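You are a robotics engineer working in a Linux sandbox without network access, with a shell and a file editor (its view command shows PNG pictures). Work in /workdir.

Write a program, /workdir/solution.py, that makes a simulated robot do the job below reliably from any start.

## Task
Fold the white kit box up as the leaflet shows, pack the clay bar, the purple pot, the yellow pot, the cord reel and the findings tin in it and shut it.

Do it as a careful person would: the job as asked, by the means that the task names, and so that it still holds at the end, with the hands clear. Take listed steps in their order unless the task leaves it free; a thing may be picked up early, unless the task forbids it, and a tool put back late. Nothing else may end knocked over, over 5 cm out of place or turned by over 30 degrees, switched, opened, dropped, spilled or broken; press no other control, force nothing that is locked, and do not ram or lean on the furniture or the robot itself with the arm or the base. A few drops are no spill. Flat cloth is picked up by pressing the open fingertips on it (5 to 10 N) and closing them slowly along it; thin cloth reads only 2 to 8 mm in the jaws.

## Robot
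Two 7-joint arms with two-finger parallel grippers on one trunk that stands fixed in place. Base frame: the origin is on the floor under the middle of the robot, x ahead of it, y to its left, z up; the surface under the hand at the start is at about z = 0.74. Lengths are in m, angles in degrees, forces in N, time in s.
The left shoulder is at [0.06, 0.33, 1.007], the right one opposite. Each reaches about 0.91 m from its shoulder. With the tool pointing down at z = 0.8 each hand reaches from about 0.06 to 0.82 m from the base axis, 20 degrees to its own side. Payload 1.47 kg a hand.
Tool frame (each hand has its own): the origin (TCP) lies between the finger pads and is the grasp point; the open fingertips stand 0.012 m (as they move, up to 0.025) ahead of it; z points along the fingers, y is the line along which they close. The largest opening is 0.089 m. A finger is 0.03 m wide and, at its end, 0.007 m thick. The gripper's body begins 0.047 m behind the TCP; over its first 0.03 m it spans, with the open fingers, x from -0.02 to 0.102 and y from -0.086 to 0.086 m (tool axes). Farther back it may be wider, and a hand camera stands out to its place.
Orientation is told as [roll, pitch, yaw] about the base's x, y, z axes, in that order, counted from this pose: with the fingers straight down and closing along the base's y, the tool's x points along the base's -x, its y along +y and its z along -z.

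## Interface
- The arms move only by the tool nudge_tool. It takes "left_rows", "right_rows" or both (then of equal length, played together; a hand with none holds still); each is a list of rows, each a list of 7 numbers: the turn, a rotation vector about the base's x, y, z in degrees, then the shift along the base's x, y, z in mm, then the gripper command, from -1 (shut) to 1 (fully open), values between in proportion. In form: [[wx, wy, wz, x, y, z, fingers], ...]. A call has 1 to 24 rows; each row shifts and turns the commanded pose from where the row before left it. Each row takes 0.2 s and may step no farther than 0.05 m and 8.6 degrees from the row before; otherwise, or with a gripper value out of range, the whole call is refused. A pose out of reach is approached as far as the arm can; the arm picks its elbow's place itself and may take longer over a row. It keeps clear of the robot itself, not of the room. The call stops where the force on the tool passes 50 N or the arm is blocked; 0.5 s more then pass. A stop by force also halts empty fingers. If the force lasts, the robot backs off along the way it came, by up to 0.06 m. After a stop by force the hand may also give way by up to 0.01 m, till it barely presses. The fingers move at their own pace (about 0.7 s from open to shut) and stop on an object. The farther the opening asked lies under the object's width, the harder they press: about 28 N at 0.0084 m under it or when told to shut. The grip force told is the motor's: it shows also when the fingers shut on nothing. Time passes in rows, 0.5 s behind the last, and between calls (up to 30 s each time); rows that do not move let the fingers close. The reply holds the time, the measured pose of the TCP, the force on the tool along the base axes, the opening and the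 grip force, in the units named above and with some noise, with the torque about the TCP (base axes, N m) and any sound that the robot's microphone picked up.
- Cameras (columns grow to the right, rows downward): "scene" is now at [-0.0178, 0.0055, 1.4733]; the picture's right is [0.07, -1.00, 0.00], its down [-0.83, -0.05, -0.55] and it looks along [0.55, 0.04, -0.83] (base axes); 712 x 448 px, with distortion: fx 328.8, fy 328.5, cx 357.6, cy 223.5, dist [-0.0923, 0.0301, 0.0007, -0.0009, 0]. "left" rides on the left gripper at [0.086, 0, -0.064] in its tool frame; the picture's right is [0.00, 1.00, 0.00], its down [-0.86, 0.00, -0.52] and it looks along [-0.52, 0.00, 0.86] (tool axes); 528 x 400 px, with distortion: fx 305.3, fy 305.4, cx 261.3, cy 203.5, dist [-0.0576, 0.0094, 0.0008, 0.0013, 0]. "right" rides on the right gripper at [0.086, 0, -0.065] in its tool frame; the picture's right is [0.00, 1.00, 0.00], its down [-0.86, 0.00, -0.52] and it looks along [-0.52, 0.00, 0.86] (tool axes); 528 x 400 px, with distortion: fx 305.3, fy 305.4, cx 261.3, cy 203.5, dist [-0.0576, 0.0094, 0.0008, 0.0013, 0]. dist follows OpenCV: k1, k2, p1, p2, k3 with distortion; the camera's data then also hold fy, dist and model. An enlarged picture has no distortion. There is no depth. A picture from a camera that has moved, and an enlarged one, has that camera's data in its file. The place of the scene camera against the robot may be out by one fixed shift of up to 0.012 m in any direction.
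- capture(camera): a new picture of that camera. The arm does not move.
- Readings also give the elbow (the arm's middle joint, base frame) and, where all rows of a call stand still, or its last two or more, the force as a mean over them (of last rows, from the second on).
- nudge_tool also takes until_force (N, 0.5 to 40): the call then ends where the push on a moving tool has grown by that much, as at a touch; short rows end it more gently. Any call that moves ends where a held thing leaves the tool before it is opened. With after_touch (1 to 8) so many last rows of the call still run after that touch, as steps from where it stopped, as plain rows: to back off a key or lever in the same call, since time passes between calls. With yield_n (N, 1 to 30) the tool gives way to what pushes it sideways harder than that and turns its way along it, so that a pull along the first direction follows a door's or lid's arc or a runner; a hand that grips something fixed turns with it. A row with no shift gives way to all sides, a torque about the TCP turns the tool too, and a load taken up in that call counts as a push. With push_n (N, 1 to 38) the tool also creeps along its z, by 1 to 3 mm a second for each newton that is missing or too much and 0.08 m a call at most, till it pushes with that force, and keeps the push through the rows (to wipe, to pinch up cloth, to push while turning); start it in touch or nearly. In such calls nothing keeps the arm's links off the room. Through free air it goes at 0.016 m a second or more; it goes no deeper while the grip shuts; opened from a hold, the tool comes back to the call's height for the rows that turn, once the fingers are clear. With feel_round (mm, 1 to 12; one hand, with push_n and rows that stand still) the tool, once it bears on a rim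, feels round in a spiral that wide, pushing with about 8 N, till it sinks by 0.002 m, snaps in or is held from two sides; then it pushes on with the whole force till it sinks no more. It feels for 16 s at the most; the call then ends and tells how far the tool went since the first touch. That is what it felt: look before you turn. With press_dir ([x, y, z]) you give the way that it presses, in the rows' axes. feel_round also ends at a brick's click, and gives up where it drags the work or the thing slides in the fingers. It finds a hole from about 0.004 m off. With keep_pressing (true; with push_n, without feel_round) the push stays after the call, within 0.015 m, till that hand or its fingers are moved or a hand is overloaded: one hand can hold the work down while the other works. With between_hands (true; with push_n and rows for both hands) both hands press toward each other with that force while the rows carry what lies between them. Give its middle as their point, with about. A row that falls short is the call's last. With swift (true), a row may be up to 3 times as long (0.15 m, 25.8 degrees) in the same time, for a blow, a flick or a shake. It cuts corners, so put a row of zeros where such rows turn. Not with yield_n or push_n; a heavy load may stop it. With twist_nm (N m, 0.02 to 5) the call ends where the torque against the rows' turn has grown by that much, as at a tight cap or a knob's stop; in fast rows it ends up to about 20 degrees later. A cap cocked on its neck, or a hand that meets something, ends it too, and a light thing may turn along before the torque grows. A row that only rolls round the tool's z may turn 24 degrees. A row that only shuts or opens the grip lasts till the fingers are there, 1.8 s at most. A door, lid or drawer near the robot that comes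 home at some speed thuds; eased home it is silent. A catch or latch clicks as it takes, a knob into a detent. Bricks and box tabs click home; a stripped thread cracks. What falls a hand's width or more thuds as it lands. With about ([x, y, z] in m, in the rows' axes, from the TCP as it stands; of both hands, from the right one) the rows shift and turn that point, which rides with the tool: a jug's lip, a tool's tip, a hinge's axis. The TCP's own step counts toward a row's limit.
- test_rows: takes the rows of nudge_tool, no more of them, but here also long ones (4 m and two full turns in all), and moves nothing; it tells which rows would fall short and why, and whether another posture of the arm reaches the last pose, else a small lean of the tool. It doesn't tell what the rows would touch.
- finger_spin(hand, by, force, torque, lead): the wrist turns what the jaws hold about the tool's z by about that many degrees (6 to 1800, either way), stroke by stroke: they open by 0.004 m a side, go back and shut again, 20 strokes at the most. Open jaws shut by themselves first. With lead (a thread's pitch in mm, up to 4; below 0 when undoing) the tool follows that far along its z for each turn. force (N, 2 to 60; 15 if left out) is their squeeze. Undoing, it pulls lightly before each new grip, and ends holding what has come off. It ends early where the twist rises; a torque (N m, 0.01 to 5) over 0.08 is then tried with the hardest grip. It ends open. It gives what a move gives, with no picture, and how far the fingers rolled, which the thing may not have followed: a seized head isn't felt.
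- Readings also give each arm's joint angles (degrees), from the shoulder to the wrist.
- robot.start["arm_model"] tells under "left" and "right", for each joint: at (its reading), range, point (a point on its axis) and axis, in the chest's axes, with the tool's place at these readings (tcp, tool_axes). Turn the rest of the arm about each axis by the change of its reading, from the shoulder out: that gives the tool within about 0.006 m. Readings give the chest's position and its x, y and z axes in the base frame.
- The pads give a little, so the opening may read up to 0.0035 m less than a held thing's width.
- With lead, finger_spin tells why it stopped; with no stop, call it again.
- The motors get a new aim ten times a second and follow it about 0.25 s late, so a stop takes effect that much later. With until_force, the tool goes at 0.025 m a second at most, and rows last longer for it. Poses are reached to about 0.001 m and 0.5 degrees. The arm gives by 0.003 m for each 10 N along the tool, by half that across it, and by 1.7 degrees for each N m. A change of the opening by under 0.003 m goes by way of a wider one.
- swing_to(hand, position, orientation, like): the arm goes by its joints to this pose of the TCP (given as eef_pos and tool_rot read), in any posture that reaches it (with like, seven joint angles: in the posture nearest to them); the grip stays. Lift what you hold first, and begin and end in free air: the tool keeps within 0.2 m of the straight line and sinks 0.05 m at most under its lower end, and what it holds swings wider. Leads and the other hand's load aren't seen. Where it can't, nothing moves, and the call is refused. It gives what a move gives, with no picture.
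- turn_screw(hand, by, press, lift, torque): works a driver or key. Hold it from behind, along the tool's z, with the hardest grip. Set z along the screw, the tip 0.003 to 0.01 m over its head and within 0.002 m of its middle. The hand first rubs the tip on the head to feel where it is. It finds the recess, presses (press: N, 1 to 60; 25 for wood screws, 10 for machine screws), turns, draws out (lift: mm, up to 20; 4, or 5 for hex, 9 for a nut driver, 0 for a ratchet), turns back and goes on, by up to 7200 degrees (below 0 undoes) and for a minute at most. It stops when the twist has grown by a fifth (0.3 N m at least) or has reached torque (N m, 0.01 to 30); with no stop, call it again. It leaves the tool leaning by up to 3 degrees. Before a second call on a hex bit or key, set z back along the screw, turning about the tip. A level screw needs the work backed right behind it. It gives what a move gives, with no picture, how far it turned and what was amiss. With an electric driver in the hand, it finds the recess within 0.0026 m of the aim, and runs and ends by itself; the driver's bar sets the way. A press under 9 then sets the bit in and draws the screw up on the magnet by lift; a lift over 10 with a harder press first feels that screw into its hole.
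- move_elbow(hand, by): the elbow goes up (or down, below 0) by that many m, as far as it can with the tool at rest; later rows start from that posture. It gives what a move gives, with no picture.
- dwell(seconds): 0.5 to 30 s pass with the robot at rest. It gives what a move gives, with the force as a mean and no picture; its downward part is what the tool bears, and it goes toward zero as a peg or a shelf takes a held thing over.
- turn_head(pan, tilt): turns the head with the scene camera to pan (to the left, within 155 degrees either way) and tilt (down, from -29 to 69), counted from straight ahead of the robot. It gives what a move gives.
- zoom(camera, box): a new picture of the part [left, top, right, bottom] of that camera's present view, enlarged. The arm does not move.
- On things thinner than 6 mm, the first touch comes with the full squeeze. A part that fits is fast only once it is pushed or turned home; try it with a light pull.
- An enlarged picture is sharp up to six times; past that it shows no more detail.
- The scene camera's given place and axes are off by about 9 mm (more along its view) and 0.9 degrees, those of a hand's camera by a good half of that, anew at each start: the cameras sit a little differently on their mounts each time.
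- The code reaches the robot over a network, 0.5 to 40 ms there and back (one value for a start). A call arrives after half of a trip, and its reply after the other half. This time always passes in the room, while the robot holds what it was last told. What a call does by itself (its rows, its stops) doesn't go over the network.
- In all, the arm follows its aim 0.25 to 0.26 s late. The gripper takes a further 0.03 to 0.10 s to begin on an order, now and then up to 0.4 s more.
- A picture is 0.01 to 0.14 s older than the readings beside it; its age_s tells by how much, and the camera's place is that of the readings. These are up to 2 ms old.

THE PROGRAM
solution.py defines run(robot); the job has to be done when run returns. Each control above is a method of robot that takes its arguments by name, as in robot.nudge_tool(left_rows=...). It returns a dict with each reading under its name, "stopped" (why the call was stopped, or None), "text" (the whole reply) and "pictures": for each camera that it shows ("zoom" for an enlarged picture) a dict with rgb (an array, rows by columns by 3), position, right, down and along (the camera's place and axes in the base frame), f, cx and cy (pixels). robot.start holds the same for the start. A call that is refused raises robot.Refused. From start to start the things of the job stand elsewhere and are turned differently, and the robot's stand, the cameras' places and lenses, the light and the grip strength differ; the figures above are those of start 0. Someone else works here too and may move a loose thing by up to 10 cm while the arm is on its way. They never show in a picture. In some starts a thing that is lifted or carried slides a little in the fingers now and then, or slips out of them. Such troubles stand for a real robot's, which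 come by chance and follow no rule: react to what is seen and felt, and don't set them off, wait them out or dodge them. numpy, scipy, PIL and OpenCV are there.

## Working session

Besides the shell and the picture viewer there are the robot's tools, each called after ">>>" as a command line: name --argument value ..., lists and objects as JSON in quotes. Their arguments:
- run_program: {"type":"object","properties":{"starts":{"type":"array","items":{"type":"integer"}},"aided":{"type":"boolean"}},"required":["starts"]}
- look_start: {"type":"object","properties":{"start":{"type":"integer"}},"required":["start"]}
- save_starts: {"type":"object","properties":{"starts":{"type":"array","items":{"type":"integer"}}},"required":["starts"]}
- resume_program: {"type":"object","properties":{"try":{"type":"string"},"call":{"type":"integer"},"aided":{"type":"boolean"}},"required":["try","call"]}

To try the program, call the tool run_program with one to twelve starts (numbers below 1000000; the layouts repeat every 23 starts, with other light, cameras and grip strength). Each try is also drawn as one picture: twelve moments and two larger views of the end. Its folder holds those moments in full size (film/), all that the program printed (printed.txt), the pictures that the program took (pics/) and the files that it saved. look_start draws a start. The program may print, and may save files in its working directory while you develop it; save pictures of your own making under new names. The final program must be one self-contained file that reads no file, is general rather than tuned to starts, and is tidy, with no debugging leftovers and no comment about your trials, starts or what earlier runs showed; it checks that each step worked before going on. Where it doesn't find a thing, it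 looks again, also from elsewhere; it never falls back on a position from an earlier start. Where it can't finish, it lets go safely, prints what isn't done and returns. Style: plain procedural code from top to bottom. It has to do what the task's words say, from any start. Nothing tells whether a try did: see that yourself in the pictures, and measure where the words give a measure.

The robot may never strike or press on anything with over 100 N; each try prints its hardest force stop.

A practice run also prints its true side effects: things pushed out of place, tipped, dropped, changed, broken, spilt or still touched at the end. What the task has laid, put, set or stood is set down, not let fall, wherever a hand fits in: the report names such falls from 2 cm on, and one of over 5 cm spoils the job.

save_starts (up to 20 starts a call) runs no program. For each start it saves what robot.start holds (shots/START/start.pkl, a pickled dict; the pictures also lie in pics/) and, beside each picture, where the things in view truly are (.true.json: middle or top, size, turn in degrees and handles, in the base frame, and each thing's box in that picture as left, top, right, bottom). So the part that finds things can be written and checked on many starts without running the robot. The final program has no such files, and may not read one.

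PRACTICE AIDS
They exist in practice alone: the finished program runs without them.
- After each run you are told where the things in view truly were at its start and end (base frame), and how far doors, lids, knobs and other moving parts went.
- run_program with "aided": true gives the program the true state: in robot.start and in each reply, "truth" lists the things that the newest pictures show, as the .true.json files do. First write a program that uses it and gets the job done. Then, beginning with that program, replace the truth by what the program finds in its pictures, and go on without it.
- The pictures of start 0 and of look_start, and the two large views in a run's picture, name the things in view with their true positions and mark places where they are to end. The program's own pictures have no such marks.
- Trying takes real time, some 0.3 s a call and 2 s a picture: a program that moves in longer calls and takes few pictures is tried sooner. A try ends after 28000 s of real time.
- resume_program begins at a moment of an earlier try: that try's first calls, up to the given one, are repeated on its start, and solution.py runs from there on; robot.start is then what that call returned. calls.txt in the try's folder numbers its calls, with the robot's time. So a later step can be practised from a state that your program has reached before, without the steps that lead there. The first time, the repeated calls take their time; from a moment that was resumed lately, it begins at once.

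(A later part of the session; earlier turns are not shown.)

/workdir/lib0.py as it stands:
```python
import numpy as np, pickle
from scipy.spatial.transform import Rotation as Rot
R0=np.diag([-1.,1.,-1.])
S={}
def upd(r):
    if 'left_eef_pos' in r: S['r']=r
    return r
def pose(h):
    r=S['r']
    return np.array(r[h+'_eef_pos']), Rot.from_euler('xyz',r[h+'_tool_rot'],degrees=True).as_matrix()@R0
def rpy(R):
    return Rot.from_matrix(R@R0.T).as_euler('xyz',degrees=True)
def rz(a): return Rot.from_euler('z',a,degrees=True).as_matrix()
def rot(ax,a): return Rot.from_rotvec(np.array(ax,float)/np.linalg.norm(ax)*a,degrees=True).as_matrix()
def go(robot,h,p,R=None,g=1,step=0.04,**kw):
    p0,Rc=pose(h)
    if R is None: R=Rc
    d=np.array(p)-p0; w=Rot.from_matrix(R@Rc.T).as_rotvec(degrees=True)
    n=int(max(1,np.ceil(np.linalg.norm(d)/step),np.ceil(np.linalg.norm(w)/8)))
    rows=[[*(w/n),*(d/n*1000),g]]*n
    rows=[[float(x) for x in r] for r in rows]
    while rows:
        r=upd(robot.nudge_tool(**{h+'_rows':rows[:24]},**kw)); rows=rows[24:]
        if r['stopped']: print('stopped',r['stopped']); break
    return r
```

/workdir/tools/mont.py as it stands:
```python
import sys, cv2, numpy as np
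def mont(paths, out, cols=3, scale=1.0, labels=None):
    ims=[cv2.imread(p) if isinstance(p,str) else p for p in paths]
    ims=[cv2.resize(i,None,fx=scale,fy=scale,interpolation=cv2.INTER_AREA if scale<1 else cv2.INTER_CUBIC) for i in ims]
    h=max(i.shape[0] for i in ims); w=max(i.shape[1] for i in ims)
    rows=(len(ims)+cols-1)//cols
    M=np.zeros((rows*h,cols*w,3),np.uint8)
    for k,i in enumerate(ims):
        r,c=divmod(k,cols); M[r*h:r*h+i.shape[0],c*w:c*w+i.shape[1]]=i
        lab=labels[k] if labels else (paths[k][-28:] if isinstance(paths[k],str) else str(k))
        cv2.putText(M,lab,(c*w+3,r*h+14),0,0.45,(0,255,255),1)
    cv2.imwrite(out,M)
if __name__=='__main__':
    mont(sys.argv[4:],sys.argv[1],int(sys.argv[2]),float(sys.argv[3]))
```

View /workdir/view/a.png

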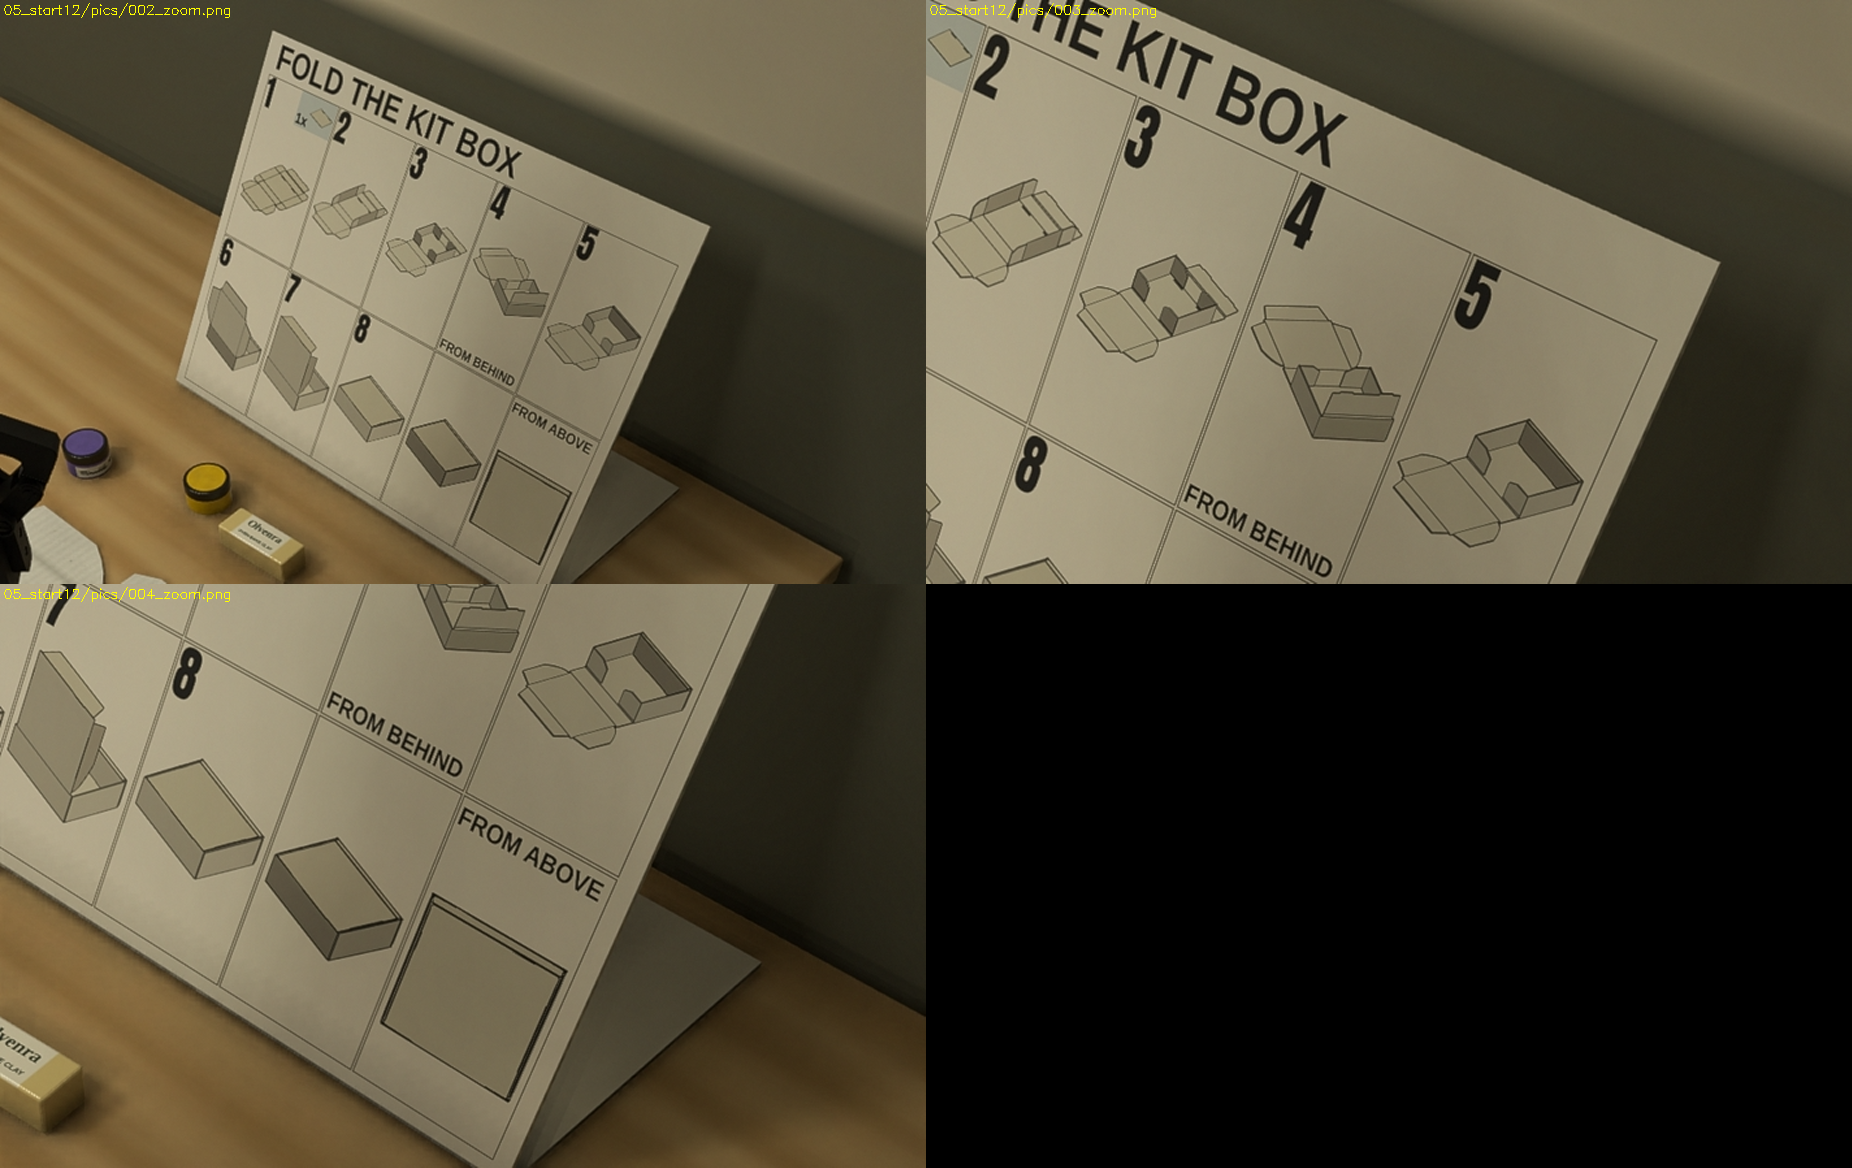

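View /workdir/view/b.png

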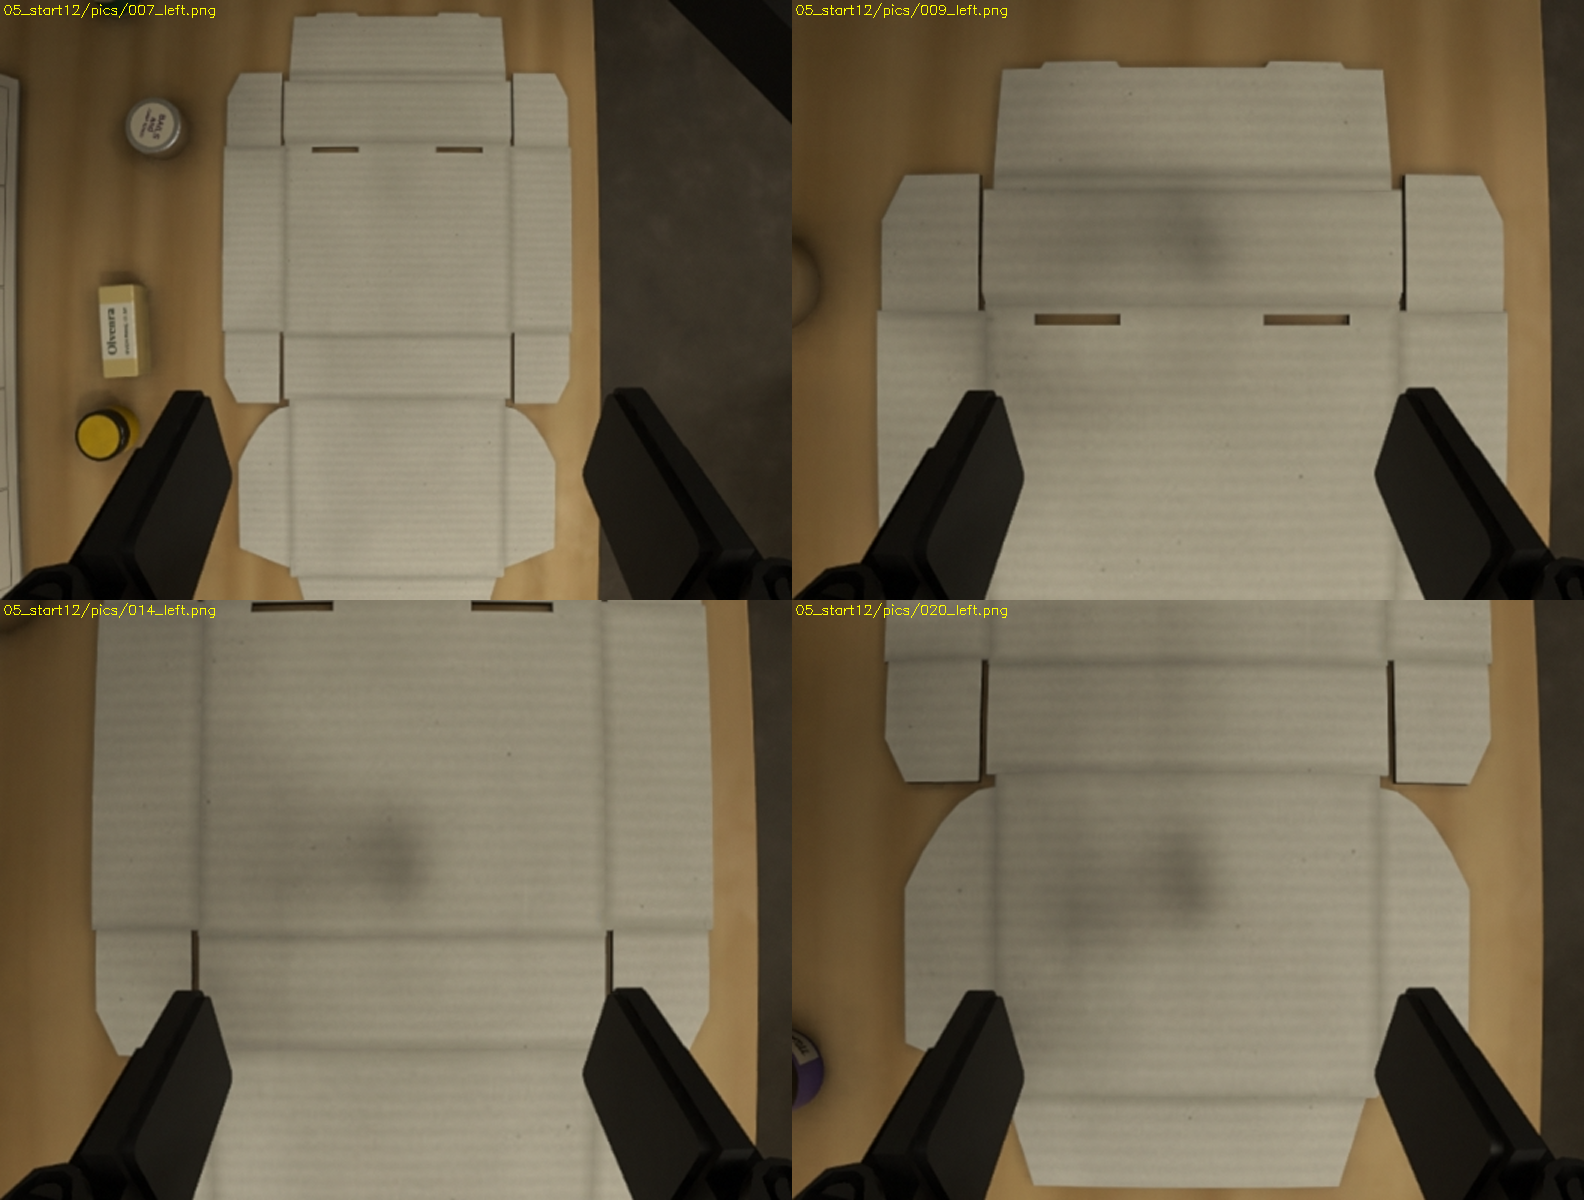

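```bash
cd /workdir; cat > tools/cam.py <<'E'
import json, cv2, numpy as np
def load(p):
    c=json.load(open(p.replace('.png','.json'))); c['rgb']=cv2.imread(p)[:,:,::-1]
    return c
def proj(c,P):
    P=np.asarray(P,float); d=P-np.array(c['position'])
    z=d@np.array(c['along']); x=d@np.array(c['right'])/z; y=d@np.array(c['down'])/z
    if 'dist' in c:
        k1,k2,p1,p2,k3=c['dist']; r2=x*x+y*y; s=1+k1*r2+k2*r2*r2+k3*r2**3
        x,y=x*s+2*p1*x*y+p2*(r2+2*x*x), y*s+p1*(r2+2*y*y)+2*p2*x*y
    return np.stack([c['f']*x+c['cx'],c.get('fy',c['f'])*y+c['cy']],-1)
def ortho(c,o,yaw,xr,yr,res,z):
    X=np.arange(xr[0],xr[1],res); Y=np.arange(yr[1],yr[0],-res)
    X,Y=np.meshgrid(X,Y); a=np.radians(yaw)
    P=np.stack([o[0]+X*np.cos(a)-Y*np.sin(a),o[1]+X*np.sin(a)+Y*np.cos(a),X*0+z],-1)
    uv=proj(c,P).astype(np.float32)
    return cv2.remap(np.ascontiguousarray(c['rgb'][:,:,::-1]),uv[...,0],uv[...,1],cv2.INTER_CUBIC)
E
python3 - <<'E'
import sys; sys.path.insert(0,'tools')
from cam import *
P='runs/005_start12/pics/'
ims=[]
for n,xr in (('009_left',(-0.2,-0.03)),('020_left',(0.06,0.31))):
    c=load(P+n+'.png'); yr=(-0.15,0.15); res=0.00025
    im=ortho(c,(0.521,0.164),44.55,xr,yr,res,0.743)
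    for x in np.arange(-0.3,0.4,0.01):
        u=int(round((x-xr[0])/res)); cv2.line(im,(u,0),(u,12),(0,0,255),1); cv2.line(im,(u,594),(u,606),(0,0,255),1);cv2.putText(im,str(int(round(x*1000))),(u-12,26),0,0.35,(0,255,255))
    for y in np.arange(-0.15,0.15,0.01):
        v=int(round((yr[1]-y)/res)); cv2.line(im,(0,v),(12,v),(0,0,255),1); cv2.putText(im,str(int(round(y*1000))),(14,v+4),0,0.35,(0,255,255))
    ims.append(im)
cv2.imwrite('view/a.png',np.hstack(ims))
import glob
rows={}
for s in range(23):
    T={}
    for c in ['scene','left','right']:
        for t in json.load(open(f'shots/{s}/pics/000_{c}.true.json'))['things']: T[t['name']]=t
    b=np.array(T['white kit box']['centre'])
    try: d=np.array(T['white kit box left side']['centre'])-T['white kit box right side']['centre']
    except KeyError: continue
    Y=d/np.linalg.norm(d); X=np.array([Y[1],-Y[0],0]); M=np.array([X,Y,[0,0,1]])
    for n,t in T.items():
        if 'pivot' in t: rows.setdefault(n,[]).append(np.r_[M@(np.array(t['pivot'])-b),M@(np.array(t['centre'])-b)]*1000)
        if 'inside' in n: rows.setdefault(n,[]).append(M@(np.array(t['top'])-b)*1000)
for n,v in rows.items(): print(n,len(v),np.round(np.mean(v,0),1))
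E
```

```text
white kit box inside 13 [1.5 0.1 2. ]
white kit box front wall 13 [-7.680e+01 -1.000e-01  0.000e+00 -1.014e+02  0.000e+00  0.000e+00]
white kit box wall top 13 [-1.258e+02  1.000e-01  0.000e+00 -1.292e+02 -0.000e+00  0.000e+00]
white kit box left front ear 13 [ -73.5  114.4    0.  -102.6  113.6    0. ]
white kit box inner wall 13 [-1.326e+02  0.000e+00  0.000e+00 -1.568e+02 -1.000e-01  0.000e+00]
white kit box left side 13 [ -0.2  89.1   0.   -0.3 113.7   0. ]
white kit box right front ear 7 [ -73.2 -114.3    0.  -102.5 -113.5    0. ]
white kit box right side 13 [  -0.2  -89.     0.    -0.3 -113.6    0. ]
white kit box back wall 10 [7.64e+01 2.00e-01 0.00e+00 1.01e+02 1.00e-01 0.00e+00]
white kit box left back ear 8 [ 73.1 114.4   0.  100.5 113.5   0. ]
white kit box right back ear 2 [  73.2 -114.4    0.   100.9 -113.1    0. ]
white kit box right lid wing 1 [ 198.1  -84.3    0.   200.8 -103.1    0. ]
```

View /workdir/view/a.png

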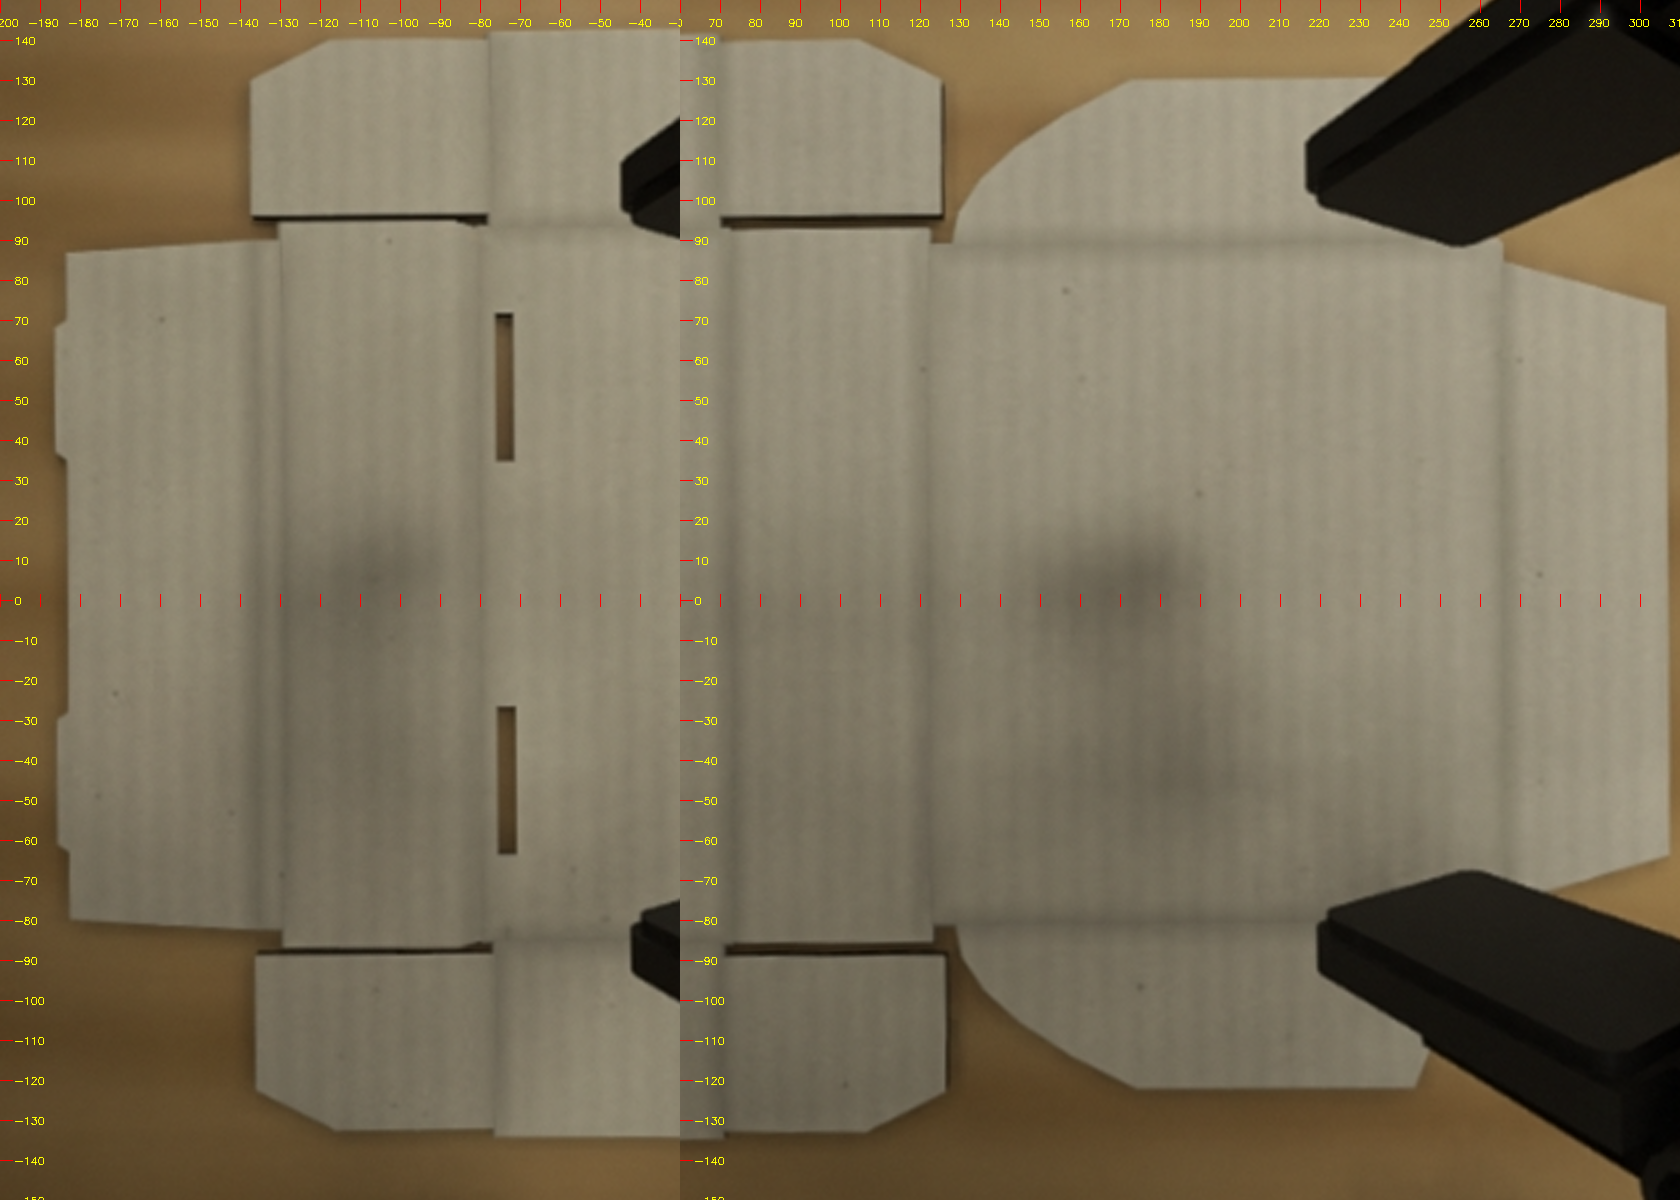

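```bash
cd /workdir; cat lib0.py > solution.py; cat >> solution.py <<'E'
def run(robot):
    upd(robot.start)
    # left hand held still, right camera looks at it from the side
    P=np.array([0.50,0.10,0.90])
    go(robot,'left',P,rz(90)@R0)
    def look(cam,along,down):
        along=np.array(along,float); down=np.array(down,float); right=np.cross(down,along)
        C=np.array([right,down,along]).T
        Ct=np.array([[0,1,0],[-0.856,0,-0.517],[-0.517,0,0.856]]).T
        R=C@Ct.T
        go(robot,'right',np.array(cam)-R@[0.086,0,-0.065],R,g=1)
    look([0.50,-0.17,0.93],[0,1,0],[0,0,-1])
    print(S['r']['text'])
    for g in (1,0,-1):
        upd(robot.nudge_tool(left_rows=[[0,0,0,0,0,0,g]]*3))
        print(S['r']['left_eef_pos'],S['r']['left_tool_rot'],S['r']['left_width'])
        robot.capture(camera='right')
        robot.zoom(camera='right',box=[180,170,350,300])
    go(robot,'left',P,R0,g=-1)
    print(S['r']['left_eef_pos'],S['r']['left_tool_rot'],S['r']['left_width'])
    robot.capture(camera='right')
    robot.zoom(camera='right',box=[180,170,350,300])
    robot.capture(camera='left')
    robot.capture(camera='scene')
E
```

```text
(no output)
```

>>> run_program --starts '[12]' --aided true

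```text
start 12: the program ran to its end; ended at 15 s after 16 calls; force stops 0; side effects: none; picture: runs/006_start12/film.png
truly, at the start (base frame, m): white kit box middle [0.521, 0.164, 0.741], turned -45.0 degrees; clay bar middle [0.721, 0.064, 0.751], turned -132.0 degrees; white kit box inside top [0.522, 0.165, 0.743], turned -45.0 degrees; purple pot middle [0.836, 0.215, 0.752], turned -30.0 degrees; yellow pot middle [0.787, 0.11, 0.752], turned 72.0 degrees; cord reel middle [0.537, -0.142, 0.752], turned -89.0 degrees; findings tin middle [0.592, -0.03, 0.75], turned 28.0 degrees; white kit box left side middle [0.441, 0.245, 0.741], turned to 0.0 degrees (shut 90.0, open 0.0); white kit box left front ear middle [0.368, 0.173, 0.741], turned to -0.0 degrees (shut 90.0, open 0.0); white kit box front wall middle [0.449, 0.093, 0.741], turned to -0.0 degrees (shut 90.0, open 0.0); white kit box wall top middle [0.429, 0.073, 0.741], turned to -0.0 degrees (shut 90.0, open 0.0); white kit box left back ear middle [0.513, 0.315, 0.741], turned to 0.0 degrees (shut 90.0, open 0.0); white kit box inner wall middle [0.409, 0.054, 0.741], turned to 0.0 degrees (shut 90.0, open 0.0); white kit box back wall middle [0.593, 0.235, 0.741], turned to -0.0 degrees (shut 90.0, open 0.0); white kit box right front ear middle [0.527, 0.011, 0.741], turned to -0.0 degrees (shut 90.0, open 0.0); white kit box right side middle [0.601, 0.083, 0.741], turned to 0.0 degrees (shut 90.0, open 0.0)
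truly, at the end (base frame, m): white kit box middle [0.521, 0.164, 0.741], turned -45.0 degrees; clay bar middle [0.721, 0.064, 0.751], turned -132.0 degrees; white kit box inside top [0.522, 0.165, 0.743], turned -45.0 degrees; purple pot middle [0.836, 0.215, 0.752], turned -30.0 degrees; yellow pot middle [0.787, 0.11, 0.752], turned 72.0 degrees; cord reel middle [0.537, -0.142, 0.752], turned -89.0 degrees; findings tin middle [0.592, -0.03, 0.75], turned 28.0 degrees; white kit box front wall middle [0.449, 0.093, 0.741], turned to -0.0 degrees (shut 90.0, open 0.0); white kit box right front ear middle [0.527, 0.011, 0.741], turned to -0.0 degrees (shut 90.0, open 0.0); white kit box wall top middle [0.429, 0.073, 0.741], turned to -0.0 degrees (shut 90.0, open 0.0); white kit box inner wall middle [0.409, 0.054, 0.741], turned to 0.0 degrees (shut 90.0, open 0.0); white kit box right side middle [0.601, 0.083, 0.741], turned to 0.0 degrees (shut 90.0, open 0.0); white kit box left front ear middle [0.368, 0.173, 0.741], turned to -0.0 degrees (shut 90.0, open 0.0); white kit box left side middle [0.441, 0.245, 0.741], turned to 0.0 degrees (shut 90.0, open 0.0); white kit box back wall middle [0.593, 0.235, 0.741], turned to -0.0 degrees (shut 90.0, open 0.0); white kit box right back ear middle [0.672, 0.154, 0.741], turned to 0.0 degrees (shut 90.0, open 0.0)
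truly, parts that move: white kit box left side turns from 90 (shut) to 0 (open) degrees: 0 at the start, 0 to 0 on the way, 0 at the end; white kit box left front ear turns from 90 (shut) to 0 (open) degrees: -0 at the start, -0 to -0 on the way, -0 at the end; white kit box front wall turns from 90 (shut) to 0 (open) degrees: -0 at the start, -0 to -0 on the way, -0 at the end; white kit box wall top turns from 90 (shut) to 0 (open) degrees: -0 at the start, -0 to -0 on the way, -0 at the end; white kit box left back ear turns from 90 (shut) to 0 (open) degrees: 0 at the start, 0 to 0 on the way, 0 at the end; white kit box inner wall turns from 90 (shut) to 0 (open) degrees: 0 at the start, 0 to 0 on the way, 0 at the end; white kit box back wall turns from 90 (shut) to 0 (open) degrees: -0 at the start, -0 to -0 on the way, -0 at the end; white kit box right front ear turns from 90 (shut) to 0 (open) degrees: -0 at the start, -0 to -0 on the way, -0 at the end
time_s: 7.1
left_eef_pos: [0.5008, 0.0991, 0.9002]
left_tool_rot: [-0.1, -0.1, 89.8]
left_contact_force: [0.8, 0.6, -0.6]
left_wrist_torque: [-0.04, 0.0, -0.02]
left_width: 0.0885
left_grip_force: 0.0
left_joint angles: [51.8, 10.3, -25.2, 117.0, 5.2, 53.7, -66.3]
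left_elbow: [0.1419, 0.2688, 1.2894]
right_eef_pos: [0.4994, -0.0716, 0.8894]
right_tool_rot: [179.9, 59.1, 90.0]
right_contact_force: [-0.3, -0.5, -0.8]
right_wrist_torque: [-0.01, 0.01, 0.03]
right_width: 0.0885
right_grip_force: 0.1
right_joint angles: [12.5, 53.8, -11.9, 114.2, 106.2, 127.9, -163.0]
right_elbow: [0.3241, -0.2833, 1.1346]
right joints allow a turn about the tool's z of: [340.0, -10.0]
chest position: [-0.0001, 0.0001, 1.0069]
chest axes: [[1.0, 0.0, 0.0], [0.0, 1.0, 0.0], [0.0, 0.0, 1.0]]
head pan, tilt: [-2.4, 52.4]
[0.5009, 0.0991, 0.9002] [-0.1, -0.1, 89.8] 0.0885
[0.5009, 0.0991, 0.9002] [-0.1, -0.1, 89.8] 0.0447
[0.5009, 0.0991, 0.9002] [-0.1, -0.1, 89.8] 0.0
[0.499, 0.0999, 0.8999] [0.2, 0.0, 0.1] 0.0
```

```bash
cd /workdir; cat > tools/side.py <<'E'
import sys; sys.path.insert(0,'tools')
from cam import *
import glob
P='runs/006_start12/pics/'
R=sorted(glob.glob(P+'*right.png'))[1:]; Z=sorted(glob.glob(P+'*zoom.png'))
def plane(c,o,yy,xr,zr,res):
    X,Zz=np.meshgrid(np.arange(xr[0],xr[1],res),np.arange(zr[1],zr[0],-res))
    Pt=np.stack([o[0]+X,X*0+o[1]+yy,o[2]+Zz],-1); uv=proj(c,Pt).astype(np.float32)
    im=cv2.remap(np.ascontiguousarray(c['rgb'][:,:,::-1]),uv[...,0],uv[...,1],cv2.INTER_CUBIC)
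    im=(255*(im/255.)**0.55).astype(np.uint8)
    for x in np.arange(-0.2,0.2,0.01):
        u=int(round((x-xr[0])/res)); cv2.line(im,(u,0),(u,8),(0,0,255),1); cv2.putText(im,str(int(round(x*100))),(u-6,20),0,0.35,(0,255,255))
    for z in np.arange(-0.2,0.2,0.01):
        v=int(round((zr[1]-z)/res)); cv2.line(im,(0,v),(8,v),(0,0,255),1); cv2.putText(im,str(int(round(z*100))),(10,v+4),0,0.35,(0,255,255))
    cv2.drawMarker(im,(int(-xr[0]/res),int(zr[1]/res)),(0,0,255))
    return im
o=[0.5009,0.0991,0.9002]
from mont import mont
mont([plane(load(r),o,-0.015,(-0.12,0.12),(-0.04,0.17),0.0004) for r in R[:3]]+[plane(load(R[3]),[0.499,0.0999,0.8999],0,(-0.12,0.12),(-0.04,0.17),0.0004)]+[plane(load(Z[2]),o,-0.015,(-0.04,0.04),(-0.035,0.035),0.0004/3),plane(load(Z[3]),[0.499,0.0999,0.8999],-0.007,(-0.04,0.04),(-0.035,0.035),0.0004/3)],'view/a.png',3)
E
python3 tools/side.py
```

```text
(no output)
```

View /workdir/view/a.png

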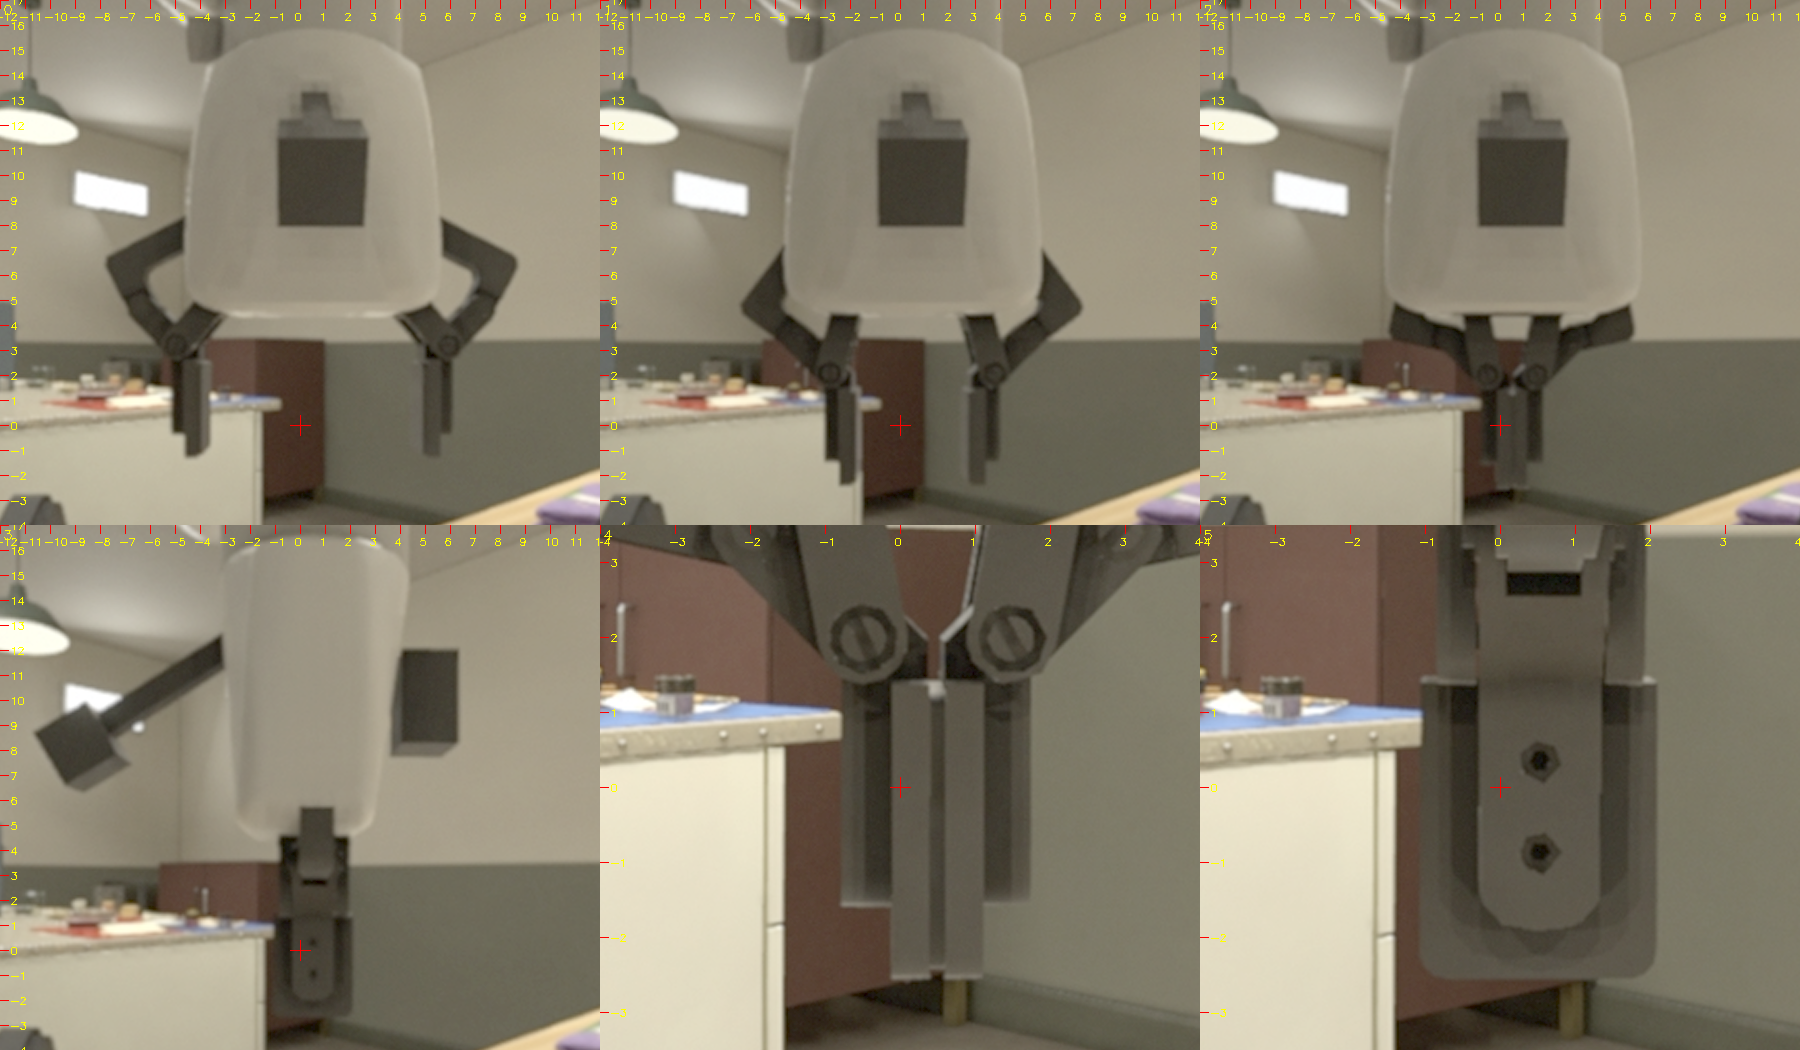

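```bash
cd /workdir; cat > lib1.py <<'E'
import numpy as np, pickle, re
from scipy.spatial.transform import Rotation as Rot
np.set_printoptions(precision=1,suppress=True,linewidth=170)
R0=np.diag([-1.,1.,-1.])
S={'g':{'left':1,'right':1},'T':{}}
TIP=25.0
def upd(r):
    if 'left_eef_pos' in r: S['r']=r
    for t in r.get('truth',[]): S['T'][t['name'].replace('white kit box ','')]=t
    if 'truth' in r: S['now']={t['name'].replace('white kit box ',''):t for t in r['truth']}
    return r
def init(robot,o=None,yaw=None):
    S['robot']=robot; upd(robot.start)
    if 'r' not in S: upd(robot.dwell(seconds=0.5))
    for h in ('left','right'): S['g'][h]=float(np.clip(S['r'][h+'_width']/0.0445-1,-1,1)) if S['r'][h+'_width']>0.004 else -1
    if o is None: frame()
    else: S['o']=np.array([o[0],o[1],740.]); S['B']=rz(yaw)
def frame():
    b=S['T']['white kit box']; N=S['now']
    yaw=b['yaw']+90
    if 'left side' in N and 'right side' in N:
        d=np.array(N['left side']['pivot'])-N['right side']['pivot']; yaw=np.degrees(np.arctan2(d[1],d[0]))-90
    S['o']=np.array([b['centre'][0]*1000,b['centre'][1]*1000,740.]); S['B']=rz(yaw)
    print('frame',S['o'],round(yaw,2))
def rz(a): return Rot.from_euler('z',a,degrees=True).as_matrix()
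def rx(a): return Rot.from_euler('x',a,degrees=True).as_matrix()
def ry(a): return Rot.from_euler('y',a,degrees=True).as_matrix()
def pose(h,tip=TIP):
    r=S['r']; R=Rot.from_euler('xyz',r[h+'_tool_rot'],degrees=True).as_matrix()@R0
    p=np.array(r[h+'_eef_pos'])*1000+R[:,2]*tip
    return S['B'].T@(p-S['o']), S['B'].T@R
def force(h): return S['B'].T@np.array(S['r'][h+'_contact_force'])
SH={'left side':'LS','right side':'RS','left front ear':'LF','right front ear':'RF','left back ear':'LB','right back ear':'RB','front wall':'FW','wall top':'WT','inner wall':'IW','back wall':'BW','lid':'LID','lid flap':'FL','left lid wing':'LW','right lid wing':'RW'}
def show(tag=''):
    r=S['r']; N=S.get('now',{})
    s=f"[{r['time_s']:.1f}] {tag}: "
    for h in ('left','right'): s+=f"{h[0].upper()}{pose(h)[0]} f{force(h)} w{r[h+'_width']*1000:.0f} "
    s+=' '.join(f"{v}{N[k]['now']:.0f}" for k,v in SH.items() if k in N and abs(N[k]['now'])>0.6)
    if 'white kit box' in N:
        b=N['white kit box']; s+=f" box{S['B'].T@(np.array(b['centre'])*1000-S['o'])} y{b['yaw']:.0f} t{b['tilt']}"
    if r['stopped']: s+=' STOP '+str(r['stopped'])[:150]
    for l in r['text'].split('\n'):
        if not re.match(r'(time_s|left_|right_|chest|head pan|left joints|right joints)',l) and l.strip(): s+=' | '+l[:200]
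    print(s)
def rows_for(h,way,counts):
    p,R=pose(h,0); rows=[]
    for (q,Q,g),n in zip(way,counts):
        q=np.array(q,float)-Q[:,2]*TIP
        w=S['B']@Rot.from_matrix(Q@R.T).as_rotvec(degrees=True); d=S['B']@(q-p)
        rows+=[[float(x) for x in (*(w/n),*(d/n),g)]]*n; p,R=q,Q
    return rows
def norm(h,way):
    out=[]; R=pose(h)[1]
    if not isinstance(way,list): way=[way]
    for w in way:
        R=w[1] if len(w)>1 and w[1] is not None else R
        if len(w)>2: S['g'][h]=w[2]
        out.append((np.array(w[0],float),R,S['g'][h]))
    return out
def move(left=None,right=None,step=40,turn=8,tag=None,**kw):
    W={h:norm(h,w) for h,w in (('left',left),('right',right)) if w is not None}
    n=len(next(iter(W.values()))); counts=[1]*n
    for h,way in W.items():
        p,R=pose(h,0)
        for i,(q,Q,g) in enumerate(way):
            q=q-Q[:,2]*TIP
            counts[i]=max(counts[i],int(np.ceil(np.linalg.norm(q-p)/step)),int(np.ceil(np.degrees(Rot.from_matrix(Q@R.T).magnitude())/turn))); p,R=q,Q
    rows={h:rows_for(h,way,counts) for h,way in W.items()}
    for i in range(0,sum(counts),24):
        r=upd(S['robot'].nudge_tool(**{h+'_rows':v[i:i+24] for h,v in rows.items()},**kw))
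        if r['stopped']: break
    if tag is not None or r['stopped']: show(tag)
    return r
def rel(h,d,n=1,g=None,tag=None,**kw):
    if g is not None: S['g'][h]=g
    d=S['B']@np.array(d,float)/n
    r=upd(S['robot'].nudge_tool(**{h+'_rows':[[0,0,0,*map(float,d),S['g'][h]]]*n},**kw))
    if tag is not None or r['stopped']: show(tag)
    return r
def wait(t=0.5,tag='wait'):
    upd(S['robot'].dwell(seconds=t)); show(tag)
def proj(c,P):
    d=np.asarray(P,float)-np.array(c['position'])
    z=d@np.array(c['along']); x=d@np.array(c['right'])/z; y=d@np.array(c['down'])/z
    if 'dist' in c:
        k1,k2,p1,p2,k3=c['dist']; r2=x*x+y*y; s=1+k1*r2+k2*r2*r2+k3*r2**3
        x,y=x*s+2*p1*x*y+p2*(r2+2*x*x), y*s+p1*(r2+2*y*y)+2*p2*x*y
    return np.stack([c['f']*x+c['cx'],c.get('fy',c['f'])*y+c['cy']],-1)
def snap(at=(20,0,20),w=110):
    if 'scene' not in S: S['scene']=upd(S['robot'].capture(camera='scene'))['pictures']['scene']
    u,v=proj(S['scene'],(S['o']+S['B']@np.array(at,float))/1000)
    upd(S['robot'].zoom(camera='scene',box=[int(u-w*.8),int(v-w*.5),int(u+w*.8),int(v+w*.5)]))
def cap(c): return upd(S['robot'].capture(camera=c))
E
cat lib1.py > solution.py; cat >> solution.py <<'E'
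def run(robot):
    init(robot)
    Rr=rx(25)@R0   # tip toward +y, wrist leaning to the right
    Rl=rx(-10)@R0
    move(right=((0,-10,120),Rr,-1),left=((0,170,120),Rl,-1),tag='above')
    move(right=((0,0,15),),left=((0,152,15),),tag='near')
    rel('right',(0,0,-20),8,until_force=3,tag='touch')
    wait()
    rel('right',(0,0,-2),1,tag='press')
    rel('right',(0,0,0),1,tag='zero')
    rel('right',(0,0,0),1,tag='zero')
    rel('left',(0,0,-20),8,until_force=2,tag='touch')
    wait()
    snap()
    rel('left',(0,0,1),1,tag='up')
    rel('left',(0,-15,0),15,until_force=3,tag='edge')
    wait()
    p=pose('left')[0]; r=49.2
    a0=0
    for a in (3,6,10,15,20,30,40,50,60,70,80,90):
        d=r*np.array([0,np.cos(np.radians(a))-np.cos(np.radians(a0)),np.sin(np.radians(a))-np.sin(np.radians(a0))]); a0=a
        rel('left',d,2,tag=f'a{a}')
        if a in (15,50): snap()
    snap()
    rel('left',(0,60,20),4,tag='off')
    wait(3); wait(10)
E
```

```text
(no output)
```

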